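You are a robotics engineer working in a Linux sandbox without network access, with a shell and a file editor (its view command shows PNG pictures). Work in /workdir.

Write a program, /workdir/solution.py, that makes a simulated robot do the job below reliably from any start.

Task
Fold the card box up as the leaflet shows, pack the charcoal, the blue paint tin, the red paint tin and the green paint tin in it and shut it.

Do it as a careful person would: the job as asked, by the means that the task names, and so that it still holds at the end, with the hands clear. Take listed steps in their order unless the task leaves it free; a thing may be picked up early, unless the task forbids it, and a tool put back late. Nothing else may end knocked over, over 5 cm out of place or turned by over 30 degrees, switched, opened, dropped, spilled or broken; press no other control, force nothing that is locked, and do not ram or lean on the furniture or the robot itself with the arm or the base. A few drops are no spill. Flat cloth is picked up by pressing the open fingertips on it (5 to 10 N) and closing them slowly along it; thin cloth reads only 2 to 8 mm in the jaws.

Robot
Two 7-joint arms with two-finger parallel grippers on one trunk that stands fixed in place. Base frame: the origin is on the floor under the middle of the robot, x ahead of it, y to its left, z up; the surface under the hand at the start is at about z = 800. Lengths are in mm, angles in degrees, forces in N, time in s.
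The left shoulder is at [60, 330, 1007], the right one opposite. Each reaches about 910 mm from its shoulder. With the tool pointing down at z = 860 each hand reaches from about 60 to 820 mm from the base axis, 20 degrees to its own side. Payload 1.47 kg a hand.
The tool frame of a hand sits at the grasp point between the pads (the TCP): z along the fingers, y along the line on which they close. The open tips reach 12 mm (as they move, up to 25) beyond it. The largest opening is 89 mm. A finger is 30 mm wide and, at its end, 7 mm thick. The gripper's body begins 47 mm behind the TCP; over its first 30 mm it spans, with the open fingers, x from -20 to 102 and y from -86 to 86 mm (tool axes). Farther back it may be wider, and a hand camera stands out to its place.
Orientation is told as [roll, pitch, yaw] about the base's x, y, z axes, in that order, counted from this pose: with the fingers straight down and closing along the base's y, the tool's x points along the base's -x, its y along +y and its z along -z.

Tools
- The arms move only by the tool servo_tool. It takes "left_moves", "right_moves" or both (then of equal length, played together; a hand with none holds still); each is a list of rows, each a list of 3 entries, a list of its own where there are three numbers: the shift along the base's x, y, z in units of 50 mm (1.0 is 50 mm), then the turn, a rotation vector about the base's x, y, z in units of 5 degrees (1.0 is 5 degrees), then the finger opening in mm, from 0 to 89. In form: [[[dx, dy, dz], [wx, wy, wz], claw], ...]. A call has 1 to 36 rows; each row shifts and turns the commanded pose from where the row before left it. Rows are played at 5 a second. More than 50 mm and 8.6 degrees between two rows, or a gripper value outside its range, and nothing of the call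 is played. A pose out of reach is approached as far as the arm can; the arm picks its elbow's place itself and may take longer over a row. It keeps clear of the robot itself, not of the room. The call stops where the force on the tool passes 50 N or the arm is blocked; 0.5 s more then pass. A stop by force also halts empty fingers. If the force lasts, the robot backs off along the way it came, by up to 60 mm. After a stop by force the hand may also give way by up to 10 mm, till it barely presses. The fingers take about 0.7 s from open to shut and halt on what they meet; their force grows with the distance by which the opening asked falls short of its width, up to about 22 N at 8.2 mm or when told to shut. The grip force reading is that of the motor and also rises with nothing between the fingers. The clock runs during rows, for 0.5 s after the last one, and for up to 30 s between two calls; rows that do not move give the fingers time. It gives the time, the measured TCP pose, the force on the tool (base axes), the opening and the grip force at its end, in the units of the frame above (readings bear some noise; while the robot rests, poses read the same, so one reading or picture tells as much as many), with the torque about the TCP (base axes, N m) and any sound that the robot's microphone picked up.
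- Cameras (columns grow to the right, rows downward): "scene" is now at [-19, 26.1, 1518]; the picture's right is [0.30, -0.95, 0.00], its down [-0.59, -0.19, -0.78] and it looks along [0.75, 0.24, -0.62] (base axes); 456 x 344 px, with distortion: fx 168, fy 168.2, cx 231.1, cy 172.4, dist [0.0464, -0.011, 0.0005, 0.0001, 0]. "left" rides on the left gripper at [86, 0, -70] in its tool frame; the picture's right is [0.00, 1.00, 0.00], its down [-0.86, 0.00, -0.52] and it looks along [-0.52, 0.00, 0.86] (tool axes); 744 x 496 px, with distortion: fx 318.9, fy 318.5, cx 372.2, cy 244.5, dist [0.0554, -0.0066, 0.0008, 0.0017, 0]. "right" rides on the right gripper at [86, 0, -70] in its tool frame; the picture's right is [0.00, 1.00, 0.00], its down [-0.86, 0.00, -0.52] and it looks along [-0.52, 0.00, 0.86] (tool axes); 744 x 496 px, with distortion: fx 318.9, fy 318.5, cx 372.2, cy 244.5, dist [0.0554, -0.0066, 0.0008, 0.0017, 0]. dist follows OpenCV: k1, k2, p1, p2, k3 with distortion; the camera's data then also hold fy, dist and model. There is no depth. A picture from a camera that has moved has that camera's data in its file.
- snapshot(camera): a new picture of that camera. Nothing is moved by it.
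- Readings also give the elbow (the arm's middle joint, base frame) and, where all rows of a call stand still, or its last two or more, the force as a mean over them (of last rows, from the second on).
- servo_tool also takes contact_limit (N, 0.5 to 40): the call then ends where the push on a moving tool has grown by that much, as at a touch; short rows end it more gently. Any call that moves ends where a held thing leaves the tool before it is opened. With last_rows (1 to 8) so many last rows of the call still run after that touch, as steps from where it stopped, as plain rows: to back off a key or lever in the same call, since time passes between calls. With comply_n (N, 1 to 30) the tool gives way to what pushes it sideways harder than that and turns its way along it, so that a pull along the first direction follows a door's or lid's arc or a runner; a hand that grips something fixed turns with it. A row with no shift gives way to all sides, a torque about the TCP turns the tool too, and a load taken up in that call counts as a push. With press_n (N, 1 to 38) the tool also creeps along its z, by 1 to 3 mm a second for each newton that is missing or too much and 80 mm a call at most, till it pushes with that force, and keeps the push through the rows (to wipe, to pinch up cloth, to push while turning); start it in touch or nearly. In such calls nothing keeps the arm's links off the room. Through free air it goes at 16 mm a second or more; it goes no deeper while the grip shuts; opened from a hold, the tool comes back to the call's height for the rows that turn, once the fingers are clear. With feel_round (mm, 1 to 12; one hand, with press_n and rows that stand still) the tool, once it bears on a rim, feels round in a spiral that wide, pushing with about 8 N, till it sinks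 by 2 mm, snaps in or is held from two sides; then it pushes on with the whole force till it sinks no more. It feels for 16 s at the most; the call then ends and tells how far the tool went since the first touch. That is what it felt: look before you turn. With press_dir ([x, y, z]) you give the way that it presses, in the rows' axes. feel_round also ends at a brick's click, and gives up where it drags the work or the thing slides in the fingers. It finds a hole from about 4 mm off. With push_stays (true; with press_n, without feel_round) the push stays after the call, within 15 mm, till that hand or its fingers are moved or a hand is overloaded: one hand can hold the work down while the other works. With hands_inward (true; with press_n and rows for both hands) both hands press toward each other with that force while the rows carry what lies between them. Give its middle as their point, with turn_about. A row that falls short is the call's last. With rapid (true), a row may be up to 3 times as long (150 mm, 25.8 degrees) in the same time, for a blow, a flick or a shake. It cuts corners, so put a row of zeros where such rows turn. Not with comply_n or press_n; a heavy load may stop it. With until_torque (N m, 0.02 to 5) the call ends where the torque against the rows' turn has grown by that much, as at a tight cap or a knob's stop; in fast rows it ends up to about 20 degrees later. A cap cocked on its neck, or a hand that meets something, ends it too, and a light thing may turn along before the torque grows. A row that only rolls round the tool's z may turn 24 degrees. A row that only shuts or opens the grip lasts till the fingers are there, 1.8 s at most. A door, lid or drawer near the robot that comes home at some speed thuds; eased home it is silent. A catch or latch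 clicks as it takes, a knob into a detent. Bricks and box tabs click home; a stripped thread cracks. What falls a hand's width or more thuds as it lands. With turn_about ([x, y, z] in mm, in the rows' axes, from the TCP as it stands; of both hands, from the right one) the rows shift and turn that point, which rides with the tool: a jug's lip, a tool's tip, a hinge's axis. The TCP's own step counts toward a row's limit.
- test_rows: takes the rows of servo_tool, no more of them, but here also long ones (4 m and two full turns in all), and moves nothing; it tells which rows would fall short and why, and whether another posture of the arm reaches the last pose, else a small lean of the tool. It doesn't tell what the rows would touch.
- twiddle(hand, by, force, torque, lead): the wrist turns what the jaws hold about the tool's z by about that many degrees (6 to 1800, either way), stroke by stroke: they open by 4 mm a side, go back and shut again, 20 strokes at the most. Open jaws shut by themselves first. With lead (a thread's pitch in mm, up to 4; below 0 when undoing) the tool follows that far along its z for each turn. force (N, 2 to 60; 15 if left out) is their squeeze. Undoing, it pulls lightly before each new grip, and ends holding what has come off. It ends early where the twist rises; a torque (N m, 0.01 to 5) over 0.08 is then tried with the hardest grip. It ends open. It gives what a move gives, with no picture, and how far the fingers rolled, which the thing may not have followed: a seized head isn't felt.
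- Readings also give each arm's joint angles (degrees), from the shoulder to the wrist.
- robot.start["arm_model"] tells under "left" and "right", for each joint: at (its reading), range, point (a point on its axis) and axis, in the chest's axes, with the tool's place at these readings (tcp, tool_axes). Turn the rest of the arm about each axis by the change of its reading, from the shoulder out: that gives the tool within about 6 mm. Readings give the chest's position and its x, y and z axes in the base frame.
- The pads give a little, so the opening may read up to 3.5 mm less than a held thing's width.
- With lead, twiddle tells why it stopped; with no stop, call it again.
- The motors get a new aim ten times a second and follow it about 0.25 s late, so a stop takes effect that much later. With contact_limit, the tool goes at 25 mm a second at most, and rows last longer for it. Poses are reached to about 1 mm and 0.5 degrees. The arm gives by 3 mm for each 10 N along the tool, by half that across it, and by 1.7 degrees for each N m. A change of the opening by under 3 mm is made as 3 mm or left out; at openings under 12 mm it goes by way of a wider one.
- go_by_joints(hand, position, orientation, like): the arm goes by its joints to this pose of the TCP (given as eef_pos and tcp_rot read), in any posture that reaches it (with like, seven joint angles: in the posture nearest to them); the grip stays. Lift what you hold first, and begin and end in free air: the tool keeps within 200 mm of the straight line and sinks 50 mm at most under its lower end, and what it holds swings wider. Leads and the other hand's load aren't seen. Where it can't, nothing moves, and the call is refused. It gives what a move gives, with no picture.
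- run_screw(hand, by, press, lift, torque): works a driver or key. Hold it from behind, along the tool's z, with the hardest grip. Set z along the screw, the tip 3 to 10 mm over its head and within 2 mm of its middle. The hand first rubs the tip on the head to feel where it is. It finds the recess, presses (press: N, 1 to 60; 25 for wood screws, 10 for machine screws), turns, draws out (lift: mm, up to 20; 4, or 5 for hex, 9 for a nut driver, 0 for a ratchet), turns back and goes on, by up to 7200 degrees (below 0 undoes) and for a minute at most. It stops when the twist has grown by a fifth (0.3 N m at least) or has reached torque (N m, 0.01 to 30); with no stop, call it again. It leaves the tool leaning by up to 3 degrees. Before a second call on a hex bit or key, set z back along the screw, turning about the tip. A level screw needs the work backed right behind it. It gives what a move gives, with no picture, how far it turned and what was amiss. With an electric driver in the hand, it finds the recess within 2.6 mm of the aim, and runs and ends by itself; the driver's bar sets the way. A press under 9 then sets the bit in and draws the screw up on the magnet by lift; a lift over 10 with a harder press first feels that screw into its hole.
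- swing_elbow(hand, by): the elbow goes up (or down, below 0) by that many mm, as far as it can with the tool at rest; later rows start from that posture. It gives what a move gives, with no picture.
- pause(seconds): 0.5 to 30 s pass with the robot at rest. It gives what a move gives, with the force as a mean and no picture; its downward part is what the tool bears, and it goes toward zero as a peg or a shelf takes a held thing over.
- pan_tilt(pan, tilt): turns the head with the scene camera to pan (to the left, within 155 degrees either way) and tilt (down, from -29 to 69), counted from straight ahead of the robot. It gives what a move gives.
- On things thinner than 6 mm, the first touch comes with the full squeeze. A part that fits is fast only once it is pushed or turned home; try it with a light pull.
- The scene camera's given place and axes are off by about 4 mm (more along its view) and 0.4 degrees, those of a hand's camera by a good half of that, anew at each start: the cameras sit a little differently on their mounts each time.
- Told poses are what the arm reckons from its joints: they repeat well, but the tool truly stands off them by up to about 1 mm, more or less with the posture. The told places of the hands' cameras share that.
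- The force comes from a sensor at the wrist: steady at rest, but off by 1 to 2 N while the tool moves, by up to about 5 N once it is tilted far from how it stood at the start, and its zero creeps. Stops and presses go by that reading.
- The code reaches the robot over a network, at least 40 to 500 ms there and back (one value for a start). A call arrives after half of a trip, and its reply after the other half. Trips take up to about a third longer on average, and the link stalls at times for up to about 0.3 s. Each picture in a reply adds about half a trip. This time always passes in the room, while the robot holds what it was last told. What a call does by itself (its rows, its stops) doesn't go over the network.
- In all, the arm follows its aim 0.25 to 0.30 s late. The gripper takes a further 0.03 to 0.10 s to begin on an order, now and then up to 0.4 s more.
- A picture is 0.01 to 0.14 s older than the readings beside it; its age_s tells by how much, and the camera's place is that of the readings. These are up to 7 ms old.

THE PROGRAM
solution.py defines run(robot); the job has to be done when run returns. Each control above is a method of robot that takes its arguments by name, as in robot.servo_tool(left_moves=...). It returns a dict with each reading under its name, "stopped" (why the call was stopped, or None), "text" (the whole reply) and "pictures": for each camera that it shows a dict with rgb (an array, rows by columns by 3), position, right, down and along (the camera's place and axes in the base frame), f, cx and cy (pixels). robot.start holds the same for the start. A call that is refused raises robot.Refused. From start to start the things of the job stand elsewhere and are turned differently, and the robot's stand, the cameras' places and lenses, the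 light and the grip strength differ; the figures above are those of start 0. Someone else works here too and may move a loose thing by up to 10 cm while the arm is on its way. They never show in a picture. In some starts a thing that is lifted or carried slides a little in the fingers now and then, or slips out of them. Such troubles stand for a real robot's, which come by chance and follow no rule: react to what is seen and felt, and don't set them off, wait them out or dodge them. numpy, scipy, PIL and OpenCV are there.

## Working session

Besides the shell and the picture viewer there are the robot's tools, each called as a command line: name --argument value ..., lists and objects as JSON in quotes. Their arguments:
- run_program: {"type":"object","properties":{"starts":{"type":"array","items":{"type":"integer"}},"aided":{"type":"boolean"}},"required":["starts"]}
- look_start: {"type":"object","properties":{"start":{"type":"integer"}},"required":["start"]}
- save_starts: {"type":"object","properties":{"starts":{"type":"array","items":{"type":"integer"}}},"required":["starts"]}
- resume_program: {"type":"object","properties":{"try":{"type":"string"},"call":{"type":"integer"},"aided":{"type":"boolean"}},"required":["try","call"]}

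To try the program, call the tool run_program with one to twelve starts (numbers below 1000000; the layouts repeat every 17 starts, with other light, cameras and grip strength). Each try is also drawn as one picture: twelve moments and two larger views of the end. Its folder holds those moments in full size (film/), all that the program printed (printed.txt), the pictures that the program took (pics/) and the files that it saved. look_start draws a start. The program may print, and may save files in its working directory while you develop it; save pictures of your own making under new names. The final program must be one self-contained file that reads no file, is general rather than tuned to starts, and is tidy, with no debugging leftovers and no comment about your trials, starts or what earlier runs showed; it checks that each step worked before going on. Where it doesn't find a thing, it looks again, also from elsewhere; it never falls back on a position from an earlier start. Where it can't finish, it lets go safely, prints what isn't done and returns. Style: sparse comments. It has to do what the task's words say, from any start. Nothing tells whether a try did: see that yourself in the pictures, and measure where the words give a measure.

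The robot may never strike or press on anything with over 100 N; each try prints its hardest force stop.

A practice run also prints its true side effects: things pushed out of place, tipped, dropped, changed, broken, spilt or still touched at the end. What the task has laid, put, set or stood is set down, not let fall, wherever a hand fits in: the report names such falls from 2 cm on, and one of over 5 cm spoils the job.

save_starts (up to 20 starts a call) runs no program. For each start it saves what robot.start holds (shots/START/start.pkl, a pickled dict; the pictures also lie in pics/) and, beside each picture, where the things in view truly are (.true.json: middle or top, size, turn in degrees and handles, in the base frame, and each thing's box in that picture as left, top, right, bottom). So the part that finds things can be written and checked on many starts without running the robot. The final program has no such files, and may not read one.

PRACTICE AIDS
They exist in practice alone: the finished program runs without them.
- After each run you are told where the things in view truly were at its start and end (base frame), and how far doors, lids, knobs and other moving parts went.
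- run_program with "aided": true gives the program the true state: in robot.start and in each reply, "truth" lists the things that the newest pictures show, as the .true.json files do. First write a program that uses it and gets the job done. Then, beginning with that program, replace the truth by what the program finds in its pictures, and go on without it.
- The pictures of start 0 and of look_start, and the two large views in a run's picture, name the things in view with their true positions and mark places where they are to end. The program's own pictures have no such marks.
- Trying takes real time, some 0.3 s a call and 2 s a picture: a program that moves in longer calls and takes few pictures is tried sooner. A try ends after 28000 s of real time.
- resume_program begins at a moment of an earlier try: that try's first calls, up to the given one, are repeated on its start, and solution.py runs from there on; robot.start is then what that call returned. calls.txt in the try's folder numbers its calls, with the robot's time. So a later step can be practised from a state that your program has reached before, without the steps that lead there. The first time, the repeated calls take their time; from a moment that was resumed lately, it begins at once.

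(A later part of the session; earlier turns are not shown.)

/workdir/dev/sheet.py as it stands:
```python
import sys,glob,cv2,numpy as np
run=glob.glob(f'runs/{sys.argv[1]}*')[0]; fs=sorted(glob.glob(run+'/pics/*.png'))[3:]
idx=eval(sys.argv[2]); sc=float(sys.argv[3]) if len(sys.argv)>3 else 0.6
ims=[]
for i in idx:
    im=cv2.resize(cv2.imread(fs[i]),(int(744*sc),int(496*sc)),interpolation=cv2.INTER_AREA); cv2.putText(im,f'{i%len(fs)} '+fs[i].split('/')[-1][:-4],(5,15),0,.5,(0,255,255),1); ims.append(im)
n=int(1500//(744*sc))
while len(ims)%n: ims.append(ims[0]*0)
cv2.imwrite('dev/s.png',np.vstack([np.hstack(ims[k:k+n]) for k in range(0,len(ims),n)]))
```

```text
truly, parts that move: card box left side turns from 90 (shut) to 0 (open) degrees: 0 at the start, 0 to 154.2 on the way, 89.5 at the end; card box left front ear turns from 90 (shut) to 0 (open) degrees: -0 at the start, -56.9 to 147.3 on the way, 89.6 at the end; card box left back ear turns from 90 (shut) to 0 (open) degrees: 0 at the start, -56.9 to 145.8 on the way, 90 at the end; card box front wall turns from 90 (shut) to 0 (open) degrees: -0 at the start, -0.1 to 90.6 on the way, 89.5 at the end; card box wall top turns from 90 (shut) to 0 (open) degrees: -0 at the start, -1.7 to 84.1 on the way, 81.9 at the end; card box inner wall turns from 90 (shut) to 0 (open) degrees: -0 at the start, -0.7 to 108 on the way, 97.2 at the end; card box back wall turns from 90 (shut) to 0 (open) degrees: -0 at the start, -0 to 90.5 on the way, 87.6 at the end; card box left lid wing turns from 90 (shut) to 0 (open) degrees: 0 at the start, 0 to 159.9 on the way, 90.5 at the end
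The box is folded, packed and shut.

start 220: the program ran to its end; ended at 1162 s after 498 calls; force stops 0; side effects: none; picture: runs/110_start220/film.png
truly, at the start (base frame, mm): card box middle [609.0, 304.0, 801.0], turned -41.0 degrees; charcoal middle [487.0, -5.0, 819.0], turned -106.0 degrees; card box inside top [610.0, 306.0, 803.0], turned -41.0 degrees; blue paint tin middle [688.0, -35.0, 819.0], turned -119.0 degrees; red paint tin middle [607.0, -82.0, 819.0], turned -104.0 degrees; green paint tin middle [570.0, 4.0, 819.0], turned -89.0 degrees; card box left front ear middle [450.0, 300.0, 801.0], turned to -0.0 degrees (shut 90.0, open 0.0); card box inner wall middle [501.0, 180.0, 801.0], turned to -0.0 degrees (shut 90.0, open 0.0); card box wall top middle [519.0, 202.0, 801.0], turned to -0.0 degrees (shut 90.0, open 0.0); card box front wall middle [538.0, 223.0, 801.0], turned to -0.0 degrees (shut 90.0, open 0.0); card box left side middle [520.0, 381.0, 801.0], turned to 0.0 degrees (shut 90.0, open 0.0); goods board middle [582.0, -37.0, 804.0], turned -109.0 degrees; card box right front ear middle [626.0, 147.0, 801.0], turned to -0.0 degrees (shut 90.0, open 0.0); card box left back ear middle [590.0, 462.0, 801.0], turned to 0.0 degrees (shut 90.0, open 0.0); card box back wall middle [679.0, 385.0, 801.0], turned to -0.0 degrees (shut 90.0, open 0.0); card box right side middle [697.0, 228.0, 801.0], turned to 0.0 degrees (shut 90.0, open 0.0)
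truly, at the end (base frame, mm): card box middle [534.0, 185.0, 801.0], turned -1.0 degrees; card box inside top [534.0, 186.0, 803.0], turned -1.0 degrees; card box lid middle [534.0, 192.0, 850.0], turned to 94.3 degrees (shut 90.0, open 0.0); card box wall top middle [533.0, 106.0, 853.0], turned to 84.6 degrees (shut 90.0, open 0.0); card box right lid wing middle [620.0, 187.0, 830.0], turned to 93.5 degrees (shut 90.0, open 0.0); card box inner wall middle [533.0, 110.0, 828.0], turned to 94.5 degrees (shut 90.0, open 0.0); card box lid flap middle [533.0, 115.0, 826.0], turned to 85.5 degrees (shut 90.0, open 0.0); card box front wall middle [533.0, 103.0, 827.0], turned to 89.5 degrees (shut 90.0, open 0.0); card box right side middle [626.0, 183.0, 827.0], turned to 90.2 degrees (shut 90.0, open 0.0); card box back wall middle [536.0, 267.0, 827.0], turned to 87.6 degrees (shut 90.0, open 0.0); card box right front ear middle [595.0, 105.0, 827.0], turned to 89.6 degrees (shut 90.0, open 0.0); card box right back ear middle [599.0, 262.0, 827.0], turned to 89.5 degrees (shut 90.0, open 0.0); card box left side middle [443.0, 187.0, 827.0], turned to 89.6 degrees (shut 90.0, open 0.0); goods board middle [582.0, -37.0, 804.0], turned -109.0 degrees; tube tray middle [510.0, -500.0, 815.0], turned 90.0 degrees; paint tube middle [606.0, -543.0, 812.0], turned 84.0 degrees
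truly, parts that move: card box left front ear turns from 90 (shut) to 0 (open) degrees: -0 at the start, -54.8 to 147.9 on the way, 89.6 at the end; card box inner wall turns from 90 (shut) to 0 (open) degrees: -0 at the start, -1 to 109.9 on the way, 94.5 at the end; card box wall top turns from 90 (shut) to 0 (open) degrees: -0 at the start, -1.2 to 88.3 on the way, 84.6 at the end; card box front wall turns from 90 (shut) to 0 (open) degrees: -0 at the start, -0.1 to 90.5 on the way, 89.5 at the end; card box left side turns from 90 (shut) to 0 (open) degrees: 0 at the start, 0 to 153.6 on the way, 89.6 at the end; card box right front ear turns from 90 (shut) to 0 (open) degrees: -0 at the start, -29.4 to 147.6 on the way, 89.6 at the end; card box left back ear turns from 90 (shut) to 0 (open) degrees: 0 at the start, -54.8 to 148.3 on the way, 89.5 at the end; card box back wall turns from 90 (shut) to 0 (open) degrees: -0 at the start, -0 to 90.5 on the way, 87.6 at the end
fold up the sides: not right yet
pack the blue paint tin: the fingers closed on nothing
The box is folded, packed and shut.

start 205: the program ran to its end; ended at 1203 s after 471 calls; force stops 0; side effects: none; picture: runs/110_start205/film.png
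truly, at the start (base frame, mm): card box middle [581.0, 206.0, 801.0], turned -36.0 degrees; charcoal middle [666.0, -78.0, 819.0], turned -170.0 degrees; card box inside top [582.0, 207.0, 803.0], turned -36.0 degrees; blue paint tin middle [725.0, -273.0, 819.0], turned 177.0 degrees; red paint tin middle [648.0, -220.0, 819.0], turned -168.0 degrees; green paint tin middle [710.0, -150.0, 819.0], turned -153.0 degrees; card box left front ear middle [423.0, 189.0, 801.0], turned to -0.0 degrees (shut 90.0, open 0.0); card box left side middle [486.0, 276.0, 801.0], turned to 0.0 degrees (shut 90.0, open 0.0); card box front wall middle [517.0, 120.0, 801.0], turned to -0.0 degrees (shut 90.0, open 0.0); card box wall top middle [500.0, 96.0, 801.0], turned to -0.0 degrees (shut 90.0, open 0.0); card box inner wall middle [483.0, 74.0, 801.0], turned to -0.0 degrees (shut 90.0, open 0.0); card box left back ear middle [550.0, 361.0, 801.0], turned to 0.0 degrees (shut 90.0, open 0.0); card box back wall middle [644.0, 292.0, 801.0], turned to -0.0 degrees (shut 90.0, open 0.0); tube tray middle [510.0, -600.0, 815.0], turned 90.0 degrees; card box right front ear middle [611.0, 50.0, 801.0], turned to -0.0 degrees (shut 90.0, open 0.0); card box right side middle [675.0, 136.0, 801.0], turned to 0.0 degrees (shut 90.0, open 0.0)
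truly, at the end (base frame, mm): card box middle [531.0, 63.0, 801.0], turned 0.0 degrees; card box inside top [531.0, 65.0, 803.0], turned 0.0 degrees; card box lid middle [531.0, 70.0, 850.0], turned to 94.4 degrees (shut 90.0, open 0.0); card box wall top middle [531.0, -15.0, 853.0], turned to 84.0 degrees (shut 90.0, open 0.0); card box right lid wing middle [616.0, 68.0, 830.0], turned to 96.4 degrees (shut 90.0, open 0.0); card box inner wall middle [531.0, -11.0, 828.0], turned to 95.1 degrees (shut 90.0, open 0.0); card box lid flap middle [531.0, -7.0, 826.0], turned to 85.4 degrees (shut 90.0, open 0.0); card box front wall middle [531.0, -19.0, 827.0], turned to 89.5 degrees (shut 90.0, open 0.0); card box right side middle [622.0, 63.0, 827.0], turned to 90.0 degrees (shut 90.0, open 0.0); card box back wall middle [531.0, 146.0, 827.0], turned to 87.7 degrees (shut 90.0, open 0.0); card box left lid wing middle [444.0, 68.0, 830.0], turned to 89.8 degrees (shut 90.0, open 0.0); card box right front ear middle [593.0, -15.0, 827.0], turned to 89.6 degrees (shut 90.0, open 0.0); card box right back ear middle [594.0, 142.0, 827.0], turned to 89.5 degrees (shut 90.0, open 0.0); card box left side middle [439.0, 63.0, 827.0], turned to 90.0 degrees (shut 90.0, open 0.0); tube tray middle [510.0, -600.0, 815.0], turned 90.0 degrees; goods board middle [678.0, -178.0, 804.0], turned -173.0 degrees
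truly, parts that move: card box left front ear turns from 90 (shut) to 0 (open) degrees: -0 at the start, -55.3 to 146.1 on the way, 89.6 at the end; card box left side turns from 90 (shut) to 0 (open) degrees: 0 at the start, 0 to 153.7 on the way, 90 at the end; card box front wall turns from 90 (shut) to 0 (open) degrees: -0 at the start, -0.1 to 90.5 on the way, 89.5 at the end; card box wall top turns from 90 (shut) to 0 (open) degrees: -0 at the start, -0.1 to 86.9 on the way, 84 at the end; card box inner wall turns from 90 (shut) to 0 (open) degrees: -0 at the start, -0 to 110.3 on the way, 95.1 at the end; card box left back ear turns from 90 (shut) to 0 (open) degrees: 0 at the start, -55.2 to 145.4 on the way, 89.5 at the end; card box back wall turns from 90 (shut) to 0 (open) degrees: -0 at the start, -0 to 90.5 on the way, 87.7 at the end; card box right front ear turns from 90 (shut) to 0 (open) degrees: -0 at the start, -28 to 149.5 on the way, 89.6 at the end
pack the blue paint tin: something is in the way
pack the green paint tin: it slipped from the fingers
The box is folded, packed and shut.

start 207: the program ran to its end; ended at 1187 s after 524 calls; force stops 0; side effects: none; picture: runs/110_start207/film.png
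truly, at the start (base frame, mm): card box middle [605.0, 293.0, 801.0], turned 170.0 degrees; charcoal middle [566.0, -135.0, 819.0], turned -86.0 degrees; card box inside top [604.0, 292.0, 803.0], turned 170.0 degrees; blue paint tin middle [766.0, -98.0, 819.0], turned -99.0 degrees; red paint tin middle [704.0, -169.0, 819.0], turned -84.0 degrees; green paint tin middle [642.0, -99.0, 819.0], turned -69.0 degrees; card box right back ear middle [471.0, 209.0, 801.0], turned to 0.0 degrees (shut 90.0, open 0.0); card box right lid wing middle [462.0, 103.0, 801.0], turned to 0.0 degrees (shut 90.0, open 0.0); card box right side middle [489.0, 314.0, 801.0], turned to -0.0 degrees (shut 90.0, open 0.0); card box back wall middle [586.0, 188.0, 801.0], turned to -0.0 degrees (shut 90.0, open 0.0); card box lid middle [568.0, 87.0, 801.0], turned to 0.0 degrees (shut 90.0, open 0.0); card box lid flap middle [551.0, -9.0, 801.0], turned to 0.0 degrees (shut 90.0, open 0.0); card box right front ear middle [508.0, 420.0, 801.0], turned to -0.0 degrees (shut 90.0, open 0.0); card box left back ear middle [701.0, 168.0, 801.0], turned to 0.0 degrees (shut 90.0, open 0.0); card box left lid wing middle [672.0, 65.0, 801.0], turned to 0.0 degrees (shut 90.0, open 0.0); card box front wall middle [623.0, 399.0, 801.0], turned to -0.0 degrees (shut 90.0, open 0.0)
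truly, at the end (base frame, mm): card box middle [582.0, 53.0, 801.0], turned 1.0 degrees; card box inside top [582.0, 55.0, 803.0], turned 1.0 degrees; card box lid middle [582.0, 60.0, 850.0], turned to 93.9 degrees (shut 90.0, open 0.0); card box wall top middle [583.0, -25.0, 853.0], turned to 83.2 degrees (shut 90.0, open 0.0); card box right lid wing middle [667.0, 59.0, 831.0], turned to 94.5 degrees (shut 90.0, open 0.0); card box lid flap middle [583.0, -17.0, 827.0], turned to 85.9 degrees (shut 90.0, open 0.0); card box inner wall middle [583.0, -22.0, 828.0], turned to 95.9 degrees (shut 90.0, open 0.0); card box front wall middle [583.0, -29.0, 827.0], turned to 89.5 degrees (shut 90.0, open 0.0); card box right side middle [674.0, 54.0, 827.0], turned to 89.8 degrees (shut 90.0, open 0.0); card box back wall middle [581.0, 136.0, 827.0], turned to 87.6 degrees (shut 90.0, open 0.0); card box left lid wing middle [495.0, 56.0, 831.0], turned to 89.8 degrees (shut 90.0, open 0.0); card box right front ear middle [645.0, -24.0, 827.0], turned to 89.6 degrees (shut 90.0, open 0.0); card box right back ear middle [644.0, 132.0, 827.0], turned to 89.5 degrees (shut 90.0, open 0.0); card box left side middle [491.0, 52.0, 827.0], turned to 90.2 degrees (shut 90.0, open 0.0); goods board middle [666.0, -134.0, 804.0], turned -89.0 degrees; tube tray middle [560.0, -500.0, 815.0], turned 90.0 degrees
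truly, parts that move: card box right back ear turns from 90 (shut) to 0 (open) degrees: 0 at the start, -27.9 to 147.8 on the way, 89.5 at the end; card box right lid wing turns from 90 (shut) to 0 (open) degrees: 0 at the start, 0 to 159.4 on the way, 94.5 at the end; card box right side turns from 90 (shut) to 0 (open) degrees: -0 at the start, -0 to 146.7 on the way, 89.8 at the end; card box back wall turns from 90 (shut) to 0 (open) degrees: -0 at the start, -0 to 90.5 on the way, 87.6 at the end; card box lid turns from 90 (shut) to 0 (open) degrees: 0 at the start, -0.6 to 93.9 on the way, 93.9 at the end; card box lid flap turns from 90 (shut) to 0 (open) degrees: 0 at the start, -5 to 123 on the way, 85.9 at the end; card box right front ear turns from 90 (shut) to 0 (open) degrees: -0 at the start, -27.9 to 148.6 on the way, 89.6 at the end; card box left back ear turns from 90 (shut) to 0 (open) degrees: 0 at the start, -53.8 to 148.8 on the way, 89.5 at the end
fold up the sides: not right yet
The box is folded, packed and shut.

start 209: the program ran to its end; ended at 1051 s after 458 calls; force stops 0; side effects: none; picture: runs/110_start209/film.png
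truly, at the start (base frame, mm): card box middle [488.0, 195.0, 801.0], turned -1.0 degrees; charcoal middle [533.0, -293.0, 819.0], turned -12.0 degrees; card box inside top [488.0, 197.0, 803.0], turned -1.0 degrees; blue paint tin middle [551.0, -91.0, 819.0], turned -25.0 degrees; red paint tin middle [602.0, -169.0, 819.0], turned -10.0 degrees; green paint tin middle [519.0, -211.0, 819.0], turned 5.0 degrees; goods board middle [559.0, -197.0, 804.0], turned -15.0 degrees; card box inner wall middle [484.0, 31.0, 801.0], turned to -0.0 degrees (shut 90.0, open 0.0); card box left side middle [371.0, 198.0, 801.0], turned to 0.0 degrees (shut 90.0, open 0.0); card box left front ear middle [368.0, 90.0, 801.0], turned to -0.0 degrees (shut 90.0, open 0.0); card box wall top middle [485.0, 59.0, 801.0], turned to -0.0 degrees (shut 90.0, open 0.0); card box front wall middle [485.0, 88.0, 801.0], turned to -0.0 degrees (shut 90.0, open 0.0); card box left back ear middle [374.0, 305.0, 801.0], turned to 0.0 degrees (shut 90.0, open 0.0); card box back wall middle [491.0, 302.0, 801.0], turned to -0.0 degrees (shut 90.0, open 0.0); card box right front ear middle [602.0, 85.0, 801.0], turned to -0.0 degrees (shut 90.0, open 0.0); rinsing jar middle [670.0, -420.0, 850.0], turned 90.0 degrees
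truly, at the end (base frame, mm): card box middle [471.0, 62.0, 801.0], turned 0.0 degrees; card box inside top [471.0, 63.0, 803.0], turned 0.0 degrees; card box lid middle [471.0, 69.0, 850.0], turned to 94.0 degrees (shut 90.0, open 0.0); card box wall top middle [471.0, -17.0, 853.0], turned to 89.6 degrees (shut 90.0, open 0.0); card box right lid wing middle [557.0, 66.0, 831.0], turned to 92.5 degrees (shut 90.0, open 0.0); card box lid flap middle [471.0, -9.0, 827.0], turned to 85.7 degrees (shut 90.0, open 0.0); card box inner wall middle [471.0, -13.0, 827.0], turned to 89.6 degrees (shut 90.0, open 0.0); card box front wall middle [471.0, -20.0, 827.0], turned to 89.4 degrees (shut 90.0, open 0.0); card box right side middle [562.0, 62.0, 827.0], turned to 90.3 degrees (shut 90.0, open 0.0); card box back wall middle [471.0, 144.0, 827.0], turned to 87.6 degrees (shut 90.0, open 0.0); card box left lid wing middle [384.0, 66.0, 831.0], turned to 90.0 degrees (shut 90.0, open 0.0); card box right front ear middle [533.0, -17.0, 827.0], turned to 89.6 degrees (shut 90.0, open 0.0); card box right back ear middle [534.0, 140.0, 827.0], turned to 89.5 degrees (shut 90.0, open 0.0); card box left side middle [379.0, 61.0, 827.0], turned to 89.7 degrees (shut 90.0, open 0.0); tube tray middle [410.0, -600.0, 815.0], turned 90.0 degrees; goods board middle [559.0, -197.0, 804.0], turned -15.0 degrees
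truly, parts that move: card box inner wall turns from 90 (shut) to 0 (open) degrees: -0 at the start, -0 to 109.4 on the way, 89.6 at the end; card box left side turns from 90 (shut) to 0 (open) degrees: 0 at the start, 0 to 153.7 on the way, 89.7 at the end; card box left front ear turns from 90 (shut) to 0 (open) degrees: -0 at the start, -55.4 to 147.6 on the way, 89.6 at the end; card box wall top turns from 90 (shut) to 0 (open) degrees: -0 at the start, -1.8 to 93.4 on the way, 89.6 at the end; card box front wall turns from 90 (shut) to 0 (open) degrees: -0 at the start, -0.1 to 90.5 on the way, 89.4 at the end; card box left back ear turns from 90 (shut) to 0 (open) degrees: 0 at the start, -55.4 to 147.9 on the way, 89.8 at the end; card box back wall turns from 90 (shut) to 0 (open) degrees: -0 at the start, -0.3 to 90.5 on the way, 87.6 at the end; card box right front ear turns from 90 (shut) to 0 (open) degrees: -0 at the start, -27.9 to 147.1 on the way, 89.6 at the end
The box is folded, packed and shut.

start 210: the program ran to its end; ended at 1016 s after 434 calls; force stops 0; side effects: none; picture: runs/110_start210/film.png
truly, at the start (base frame, mm): card box middle [485.0, 112.0, 801.0], turned 13.0 degrees; charcoal middle [415.0, -265.0, 819.0], turned -107.0 degrees; card box inside top [485.0, 113.0, 803.0], turned 13.0 degrees; blue paint tin middle [615.0, -299.0, 819.0], turned -120.0 degrees; red paint tin middle [533.0, -344.0, 819.0], turned -105.0 degrees; green paint tin middle [499.0, -258.0, 819.0], turned -90.0 degrees; card box left side middle [371.0, 85.0, 801.0], turned to 0.0 degrees (shut 90.0, open 0.0); card box left front ear middle [396.0, -20.0, 801.0], turned to -0.0 degrees (shut 90.0, open 0.0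); card box front wall middle [510.0, 7.0, 801.0], turned to -0.0 degrees (shut 90.0, open 0.0); card box left back ear middle [347.0, 189.0, 801.0], turned to 0.0 degrees (shut 90.0, open 0.0); card box wall top middle [517.0, -21.0, 801.0], turned to -0.0 degrees (shut 90.0, open 0.0); card box inner wall middle [523.0, -48.0, 801.0], turned to -0.0 degrees (shut 90.0, open 0.0); card box back wall middle [461.0, 216.0, 801.0], turned to -0.0 degrees (shut 90.0, open 0.0); goods board middle [509.0, -299.0, 804.0], turned -110.0 degrees; card box right side middle [600.0, 139.0, 801.0], turned to 0.0 degrees (shut 90.0, open 0.0); card box right front ear middle [624.0, 34.0, 801.0], turned to -0.0 degrees (shut 90.0, open 0.0)
truly, at the end (base frame, mm): card box middle [425.0, 51.0, 801.0], turned 2.0 degrees; card box inside top [425.0, 53.0, 803.0], turned 2.0 degrees; card box lid middle [424.0, 58.0, 851.0], turned to 93.7 degrees (shut 90.0, open 0.0); card box wall top middle [427.0, -27.0, 853.0], turned to 81.6 degrees (shut 90.0, open 0.0); card box right lid wing middle [510.0, 58.0, 831.0], turned to 95.0 degrees (shut 90.0, open 0.0); card box lid flap middle [427.0, -19.0, 828.0], turned to 86.1 degrees (shut 90.0, open 0.0); card box inner wall middle [427.0, -24.0, 828.0], turned to 97.5 degrees (shut 90.0, open 0.0); card box front wall middle [427.0, -31.0, 827.0], turned to 89.5 degrees (shut 90.0, open 0.0); card box right side middle [516.0, 54.0, 827.0], turned to 90.0 degrees (shut 90.0, open 0.0); card box back wall middle [422.0, 134.0, 827.0], turned to 87.6 degrees (shut 90.0, open 0.0); card box left lid wing middle [338.0, 53.0, 831.0], turned to 90.2 degrees (shut 90.0, open 0.0); card box right front ear middle [489.0, -26.0, 827.0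], turned to 89.6 degrees (shut 90.0, open 0.0); card box right back ear middle [485.0, 131.0, 827.0], turned to 89.5 degrees (shut 90.0, open 0.0); card box left side middle [333.0, 49.0, 827.0], turned to 89.6 degrees (shut 90.0, open 0.0); goods board middle [509.0, -299.0, 804.0], turned -110.0 degrees; rinsing jar middle [620.0, -520.0, 850.0], turned 90.0 degrees
truly, parts that move: card box left side turns from 90 (shut) to 0 (open) degrees: 0 at the start, 0 to 154.2 on the way, 89.6 at the end; card box left front ear turns from 90 (shut) to 0 (open) degrees: -0 at the start, -56.8 to 147 on the way, 89.6 at the end; card box front wall turns from 90 (shut) to 0 (open) degrees: -0 at the start, -0.1 to 90.5 on the way, 89.5 at the end; card box left back ear turns from 90 (shut) to 0 (open) degrees: 0 at the start, -56.8 to 145.2 on the way, 89.5 at the end; card box wall top turns from 90 (shut) to 0 (open) degrees: -0 at the start, -1.2 to 84.1 on the way, 81.6 at the end; card box inner wall turns from 90 (shut) to 0 (open) degrees: -0 at the start, -0 to 110 on the way, 97.5 at the end; card box back wall turns from 90 (shut) to 0 (open) degrees: -0 at the start, -0.1 to 90.5 on the way, 87.6 at the end; card box right side turns from 90 (shut) to 0 (open) degrees: 0 at the start, 0 to 150.8 on the way, 90 at the end
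The box is folded, packed and shut.

start 212: the program ran to its end; ended at 974 s after 442 calls; force stops 0; side effects: none; picture: runs/110_start212/film.png
truly, at the start (base frame, mm): card box middle [563.0, 252.0, 801.0], turned 26.0 degrees; charcoal middle [708.0, -10.0, 819.0], turned 134.0 degrees; card box inside top [563.0, 253.0, 803.0], turned 26.0 degrees; blue paint tin middle [581.0, -168.0, 819.0], turned 121.0 degrees; red paint tin middle [581.0, -74.0, 819.0], turned 136.0 degrees; green paint tin middle [674.0, -86.0, 819.0], turned 151.0 degrees; card box left side middle [458.0, 200.0, 801.0], turned to 0.0 degrees (shut 90.0, open 0.0); card box left back ear middle [411.0, 296.0, 801.0], turned to 0.0 degrees (shut 90.0, open 0.0); card box left front ear middle [506.0, 104.0, 801.0], turned to -0.0 degrees (shut 90.0, open 0.0); card box left lid wing middle [374.0, 395.0, 801.0], turned to 0.0 degrees (shut 90.0, open 0.0); goods board middle [633.0, -76.0, 804.0], turned 131.0 degrees; card box back wall middle [516.0, 348.0, 801.0], turned to -0.0 degrees (shut 90.0, open 0.0); card box front wall middle [611.0, 156.0, 801.0], turned to -0.0 degrees (shut 90.0, open 0.0); card box wall top middle [624.0, 130.0, 801.0], turned to -0.0 degrees (shut 90.0, open 0.0); card box lid middle [471.0, 440.0, 801.0], turned to -0.0 degrees (shut 90.0, open 0.0); card box inner wall middle [636.0, 104.0, 801.0], turned to -0.0 degrees (shut 90.0, open 0.0)
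truly, at the end (base frame, mm): card box middle [483.0, 87.0, 801.0], turned 0.0 degrees; card box inside top [483.0, 88.0, 803.0], turned 0.0 degrees; card box lid middle [483.0, 94.0, 850.0], turned to 94.1 degrees (shut 90.0, open 0.0); card box wall top middle [483.0, 8.0, 853.0], turned to 86.7 degrees (shut 90.0, open 0.0); card box right lid wing middle [568.0, 91.0, 830.0], turned to 94.7 degrees (shut 90.0, open 0.0); card box lid flap middle [483.0, 17.0, 827.0], turned to 85.6 degrees (shut 90.0, open 0.0); card box inner wall middle [483.0, 12.0, 828.0], turned to 92.5 degrees (shut 90.0, open 0.0); card box front wall middle [483.0, 5.0, 827.0], turned to 89.5 degrees (shut 90.0, open 0.0); card box right side middle [574.0, 87.0, 827.0], turned to 90.3 degrees (shut 90.0, open 0.0); card box back wall middle [483.0, 169.0, 827.0], turned to 87.6 degrees (shut 90.0, open 0.0); card box left lid wing middle [396.0, 91.0, 830.0], turned to 90.0 degrees (shut 90.0, open 0.0); card box right front ear middle [545.0, 8.0, 827.0], turned to 89.6 degrees (shut 90.0, open 0.0); card box right back ear middle [546.0, 165.0, 827.0], turned to 89.5 degrees (shut 90.0, open 0.0); card box left side middle [391.0, 87.0, 827.0], turned to 89.6 degrees (shut 90.0, open 0.0); tube tray middle [460.0, -500.0, 815.0], turned 90.0 degrees; goods board middle [633.0, -76.0, 804.0], turned 131.0 degrees
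truly, parts that move: card box left side turns from 90 (shut) to 0 (open) degrees: 0 at the start, 0 to 154.8 on the way, 89.6 at the end; card box left back ear turns from 90 (shut) to 0 (open) degrees: 0 at the start, -58.9 to 149.2 on the way, 89.5 at the end; card box left front ear turns from 90 (shut) to 0 (open) degrees: -0 at the start, -58.9 to 147.9 on the way, 89.6 at the end; card box left lid wing turns from 90 (shut) to 0 (open) degrees: 0 at the start, 0 to 161.1 on the way, 90 at the end; card box back wall turns from 90 (shut) to 0 (open) degrees: -0 at the start, -0 to 90.5 on the way, 87.6 at the end; card box front wall turns from 90 (shut) to 0 (open) degrees: -0 at the start, -0.1 to 90.5 on the way, 89.5 at the end; card box wall top turns from 90 (shut) to 0 (open) degrees: -0 at the start, -0 to 89.9 on the way, 86.7 at the end; card box lid turns from 90 (shut) to 0 (open) degrees: -0 at the start, -0 to 94.2 on the way, 94.1 at the end
The box is folded, packed and shut.

start 214: the program ran to its end; ended at 370 s after 150 calls; force stops 0; side effects: none; picture: runs/110_start214/film.png
truly, at the start (base frame, mm): card box middle [665.0, 99.0, 801.0], turned 27.0 degrees; charcoal middle [672.0, -372.0, 819.0], turned 2.0 degrees; card box inside top [664.0, 100.0, 803.0], turned 27.0 degrees; blue paint tin middle [642.0, -171.0, 819.0], turned -11.0 degrees; red paint tin middle [711.0, -235.0, 819.0], turned 4.0 degrees; green paint tin middle [639.0, -295.0, 819.0], turned 19.0 degrees; card box left back ear middle [512.0, 140.0, 801.0], turned to 0.0 degrees (shut 90.0, open 0.0); card box left side middle [560.0, 45.0, 801.0], turned to 0.0 degrees (shut 90.0, open 0.0); card box left lid wing middle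 [473.0, 239.0, 801.0], turned to 0.0 degrees (shut 90.0, open 0.0); card box left front ear middle [610.0, -50.0, 801.0], turned to -0.0 degrees (shut 90.0, open 0.0); tube tray middle [560.0, -650.0, 815.0], turned 90.0 degrees; card box back wall middle [616.0, 194.0, 801.0], turned to -0.0 degrees (shut 90.0, open 0.0); card box lid middle [569.0, 285.0, 801.0], turned to -0.0 degrees (shut 90.0, open 0.0); card box front wall middle [714.0, 3.0, 801.0], turned to -0.0 degrees (shut 90.0, open 0.0); card box wall top middle [727.0, -22.0, 801.0], turned to -0.0 degrees (shut 90.0, open 0.0); paint tube middle [656.0, -693.0, 812.0], turned 84.0 degrees
truly, at the end (base frame, mm): card box middle [576.0, 167.0, 802.0], turned 2.0 degrees; charcoal middle [672.0, -372.0, 819.0], turned 2.0 degrees; card box inside top [576.0, 168.0, 803.0], turned 2.0 degrees; blue paint tin middle [642.0, -171.0, 819.0], turned -11.0 degrees; red paint tin middle [711.0, -235.0, 819.0], turned 4.0 degrees; green paint tin middle [639.0, -295.0, 819.0], turned 19.0 degrees; card box front wall middle [580.0, 59.0, 802.0], turned to 0.0 degrees (shut 90.0, open 0.0); card box left side middle [484.0, 164.0, 827.0], turned to 86.9 degrees (shut 90.0, open 0.0); card box wall top middle [581.0, 31.0, 802.0], turned to -0.0 degrees (shut 90.0, open 0.0); card box right side middle [675.0, 170.0, 826.0], turned to 73.8 degrees (shut 90.0, open 0.0); card box left front ear middle [473.0, 60.0, 826.0], turned to -29.2 degrees (shut 90.0, open 0.0); card box right front ear middle [684.0, 63.0, 824.0], turned to -12.6 degrees (shut 90.0, open 0.0); card box inner wall middle [582.0, 2.0, 802.0], turned to 0.0 degrees (shut 90.0, open 0.0); card box left back ear middle [509.0, 244.0,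 828.0], turned to 88.4 degrees (shut 90.0, open 0.0); card box back wall middle [573.0, 274.0, 802.0], turned to 0.0 degrees (shut 90.0, open 0.0); card box right back ear middle [677.0, 276.0, 824.0], turned to -12.6 degrees (shut 90.0, open 0.0)
truly, parts that move: card box left back ear turns from 90 (shut) to 0 (open) degrees: 0 at the start, -56.6 to 148.2 on the way, 88.4 at the end; card box left side turns from 90 (shut) to 0 (open) degrees: 0 at the start, 0 to 154.1 on the way, 86.9 at the end; card box left lid wing turns from 90 (shut) to 0 (open) degrees: 0 at the start, 0 to 0.1 on the way, 0.1 at the end; card box left front ear turns from 90 (shut) to 0 (open) degrees: -0 at the start, -56.6 to -0 on the way, -29.2 at the end; card box back wall turns from 90 (shut) to 0 (open) degrees: -0 at the start, -0 to -0 on the way, 0 at the end; card box lid turns from 90 (shut) to 0 (open) degrees: -0 at the start, -0 to -0 on the way, -0 at the end; card box front wall turns from 90 (shut) to 0 (open) degrees: -0 at the start, -0 to 0.1 on the way, 0 at the end; card box wall top turns from 90 (shut) to 0 (open) degrees: -0 at the start, -0 to -0 on the way, -0 at the end
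fold in the ears: not right yet
fold in the ears: not right yet
fold in the ears: not right yet
fold in the ears: not right yet
fold in the ears: it did not work
Not done: fold in the ears, raise the front wall, roll the inner wall into its slots, raise the back wall, fold the wings, fold the flap, stand the lid up, pack the charcoal, pack the blue paint tin, pack the red paint tin, pack the green paint tin, shut the lid

start 215: the program ran to its end; ended at 1065 s after 442 calls; force stops 0; side effects: none; picture: runs/110_start215/film.png
truly, at the start (base frame, mm): card box middle [640.0, 146.0, 801.0], turned 12.0 degrees; charcoal middle [560.0, -335.0, 819.0], turned -18.0 degrees; card box inside top [639.0, 147.0, 803.0], turned 12.0 degrees; blue paint tin middle [600.0, -136.0, 819.0], turned -31.0 degrees; red paint tin middle [643.0, -219.0, 819.0], turned -16.0 degrees; green paint tin middle [555.0, -251.0, 819.0], turned -1.0 degrees; card box left side middle [525.0, 121.0, 801.0], turned to 0.0 degrees (shut 90.0, open 0.0); card box left back ear middle [503.0, 226.0, 801.0], turned to 0.0 degrees (shut 90.0, open 0.0); card box left front ear middle [548.0, 16.0, 801.0], turned to -0.0 degrees (shut 90.0, open 0.0); card box back wall middle [617.0, 250.0, 801.0], turned to -0.0 degrees (shut 90.0, open 0.0); card box front wall middle [662.0, 41.0, 801.0], turned to -0.0 degrees (shut 90.0, open 0.0); card box left lid wing middle [491.0, 331.0, 801.0], turned to 0.0 degrees (shut 90.0, open 0.0); card box wall top middle [668.0, 12.0, 801.0], turned to -0.0 degrees (shut 90.0, open 0.0); card box inner wall middle [674.0, -15.0, 801.0], turned to -0.0 degrees (shut 90.0, open 0.0); card box lid middle [596.0, 350.0, 801.0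], turned to 0.0 degrees (shut 90.0, open 0.0); card box right side middle [754.0, 170.0, 801.0], turned to 0.0 degrees (shut 90.0, open 0.0)
truly, at the end (base frame, mm): card box middle [533.0, 50.0, 801.0], turned 0.0 degrees; card box inside top [533.0, 52.0, 803.0], turned 0.0 degrees; card box lid middle [533.0, 57.0, 850.0], turned to 93.9 degrees (shut 90.0, open 0.0); card box wall top middle [533.0, -28.0, 853.0], turned to 85.1 degrees (shut 90.0, open 0.0); card box right lid wing middle [619.0, 54.0, 831.0], turned to 94.0 degrees (shut 90.0, open 0.0); card box lid flap middle [533.0, -20.0, 827.0], turned to 85.9 degrees (shut 90.0, open 0.0); card box inner wall middle [533.0, -25.0, 828.0], turned to 94.1 degrees (shut 90.0, open 0.0); card box front wall middle [533.0, -32.0, 827.0], turned to 89.5 degrees (shut 90.0, open 0.0); card box right side middle [625.0, 50.0, 827.0], turned to 90.1 degrees (shut 90.0, open 0.0); card box back wall middle [533.0, 133.0, 827.0], turned to 87.6 degrees (shut 90.0, open 0.0); card box left lid wing middle [446.0, 55.0, 831.0], turned to 90.0 degrees (shut 90.0, open 0.0); card box right front ear middle [595.0, -28.0, 827.0], turned to 89.6 degrees (shut 90.0, open 0.0); card box right back ear middle [596.0, 128.0, 827.0], turned to 89.5 degrees (shut 90.0, open 0.0); card box left side middle [441.0, 51.0, 827.0], turned to 89.9 degrees (shut 90.0, open 0.0); goods board middle [596.0, -242.0, 804.0], turned -21.0 degrees; tube tray middle [510.0, -650.0, 815.0], turned 90.0 degrees
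truly, parts that move: card box left side turns from 90 (shut) to 0 (open) degrees: 0 at the start, 0 to 154.1 on the way, 89.9 at the end; card box left back ear turns from 90 (shut) to 0 (open) degrees: 0 at the start, -56.4 to 148.4 on the way, 89.5 at the end; card box left front ear turns from 90 (shut) to 0 (open) degrees: -0 at the start, -56.4 to 145.9 on the way, 89.6 at the end; card box back wall turns from 90 (shut) to 0 (open) degrees: -0 at the start, -0.1 to 90.5 on the way, 87.6 at the end; card box front wall turns from 90 (shut) to 0 (open) degrees: -0 at the start, -0.1 to 90.5 on the way, 89.5 at the end; card box left lid wing turns from 90 (shut) to 0 (open) degrees: 0 at the start, 0 to 160.3 on the way, 90 at the end; card box wall top turns from 90 (shut) to 0 (open) degrees: -0 at the start, -0 to 87.1 on the way, 85.1 at the end; card box inner wall turns from 90 (shut) to 0 (open) degrees: -0 at the start, -0 to 109.9 on the way, 94.1 at the end
The box is folded, packed and shut.

start 219: the program ran to its end; ended at 1055 s after 444 calls; force stops 1, the hardest at 50 N; side effects: none; picture: runs/110_start219/film.png
truly, at the start (base frame, mm): card box middle [546.0, 226.0, 801.0], turned 16.0 degrees; charcoal middle [538.0, -242.0, 819.0], turned -1.0 degrees; card box inside top [545.0, 228.0, 803.0], turned 16.0 degrees; blue paint tin middle [518.0, -40.0, 819.0], turned -14.0 degrees; red paint tin middle [583.0, -107.0, 819.0], turned 1.0 degrees; green paint tin middle [509.0, -164.0, 819.0], turned 16.0 degrees; card box left side middle [433.0, 193.0, 801.0], turned to 0.0 degrees (shut 90.0, open 0.0); card box left front ear middle [464.0, 90.0, 801.0], turned to -0.0 degrees (shut 90.0, open 0.0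); card box left back ear middle [403.0, 296.0, 801.0], turned to 0.0 degrees (shut 90.0, open 0.0); card box front wall middle [576.0, 124.0, 801.0], turned to -0.0 degrees (shut 90.0, open 0.0); card box back wall middle [515.0, 329.0, 801.0], turned to -0.0 degrees (shut 90.0, open 0.0); card box wall top middle [584.0, 96.0, 801.0], turned to -0.0 degrees (shut 90.0, open 0.0); goods board middle [546.0, -143.0, 804.0], turned -4.0 degrees; card box inner wall middle [592.0, 69.0, 801.0], turned to -0.0 degrees (shut 90.0, open 0.0); card box left lid wing middle [383.0, 400.0, 801.0], turned to 0.0 degrees (shut 90.0, open 0.0); card box right side middle [658.0, 260.0, 801.0], turned to 0.0 degrees (shut 90.0, open 0.0)
truly, at the end (base frame, mm): card box middle [482.0, 105.0, 801.0], turned -1.0 degrees; card box inside top [482.0, 107.0, 803.0], turned -1.0 degrees; card box lid middle [482.0, 113.0, 849.0], turned to 94.6 degrees (shut 90.0, open 0.0); card box wall top middle [481.0, 27.0, 853.0], turned to 82.2 degrees (shut 90.0, open 0.0); card box inner wall middle [481.0, 31.0, 828.0], turned to 96.9 degrees (shut 90.0, open 0.0); card box right lid wing middle [567.0, 109.0, 830.0], turned to 94.4 degrees (shut 90.0, open 0.0); card box lid flap middle [481.0, 35.0, 825.0], turned to 85.2 degrees (shut 90.0, open 0.0); card box front wall middle [481.0, 24.0, 827.0], turned to 89.5 degrees (shut 90.0, open 0.0); card box right side middle [573.0, 104.0, 827.0], turned to 90.6 degrees (shut 90.0, open 0.0); card box back wall middle [483.0, 188.0, 827.0], turned to 87.7 degrees (shut 90.0, open 0.0); card box left lid wing middle [395.0, 111.0, 830.0], turned to 89.4 degrees (shut 90.0, open 0.0); card box right front ear middle [543.0, 26.0, 827.0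], turned to 89.6 degrees (shut 90.0, open 0.0); card box right back ear middle [546.0, 183.0, 827.0], turned to 89.5 degrees (shut 90.0, open 0.0); card box left side middle [390.0, 107.0, 827.0], turned to 89.9 degrees (shut 90.0, open 0.0); goods board middle [546.0, -142.0, 804.0], turned -4.0 degrees; tube tray middle [460.0, -550.0, 815.0], turned 90.0 degrees
truly, parts that move: card box left side turns from 90 (shut) to 0 (open) degrees: 0 at the start, 0 to 154.2 on the way, 89.9 at the end; card box left front ear turns from 90 (shut) to 0 (open) degrees: -0 at the start, -56.8 to 148 on the way, 89.6 at the end; card box left back ear turns from 90 (shut) to 0 (open) degrees: 0 at the start, -56.8 to 147.2 on the way, 89.5 at the end; card box front wall turns from 90 (shut) to 0 (open) degrees: -0 at the start, -0.1 to 90.5 on the way, 89.5 at the end; card box back wall turns from 90 (shut) to 0 (open) degrees: -0 at the start, -0 to 90.5 on the way, 87.7 at the end; card box wall top turns from 90 (shut) to 0 (open) degrees: -0 at the start, -0 to 84.6 on the way, 82.2 at the end; card box inner wall turns from 90 (shut) to 0 (open) degrees: -0 at the start, -0.1 to 109.8 on the way, 96.9 at the end; card box left lid wing turns from 90 (shut) to 0 (open) degrees: 0 at the start, 0 to 157.6 on the way, 89.4 at the end
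roll the inner wall into its slots: stopped in row 1 (left hand): the force on the tool passed its limit at 50 N (the readings are from after the stop); the commanded pose is now the measured one
The box is folded, packed and shut.
```

```bash
cd /workdir && cp solution.py dev/final_110.py && cp -r src dev/src_110; python3 dev/sheet.py 110_start214 "range(-6,0)" 0.66; tail -45 runs/110_start214/calls.txt | awk '{printf "%s %s %s | ", $1,$2,$4}'
```

```text
106 229.8 pause | 107 231.1 servo_tool | 108 232.9 servo_tool | 109 237.7 servo_tool | 110 238.5 servo_tool | 111 239.3 servo_tool | 112 240.1 servo_tool | 113 240.8 servo_tool | 114 248.4 pause | 115 251.2 servo_tool | 116 254.6 servo_tool | 117 254.6 snapshot | 118 258.4 servo_tool | 119 259.4 servo_tool | 120 262.4 servo_tool | 121 267.0 servo_tool | 122 275.5 pause | 123 279.1 servo_tool | 124 282.4 servo_tool | 125 282.5 snapshot | 126 286.5 servo_tool | 127 287.5 servo_tool | 128 290.5 servo_tool | 129 295.1 servo_tool | 130 303.6 pause | 131 307.0 servo_tool | 132 310.4 servo_tool | 133 310.4 snapshot | 134 314.2 servo_tool | 135 315.2 servo_tool | 136 318.0 servo_tool | 137 322.6 servo_tool | 138 331.2 pause | 139 334.6 servo_tool | 140 337.9 servo_tool | 141 338.0 snapshot | 142 341.8 servo_tool | 143 342.8 servo_tool | 144 346.4 servo_tool | 145 351.7 servo_tool | 146 360.3 pause | 147 364.5 servo_tool | 148 367.8 servo_tool | 149 367.9 snapshot | 150 370.1 servo_tool | 
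```

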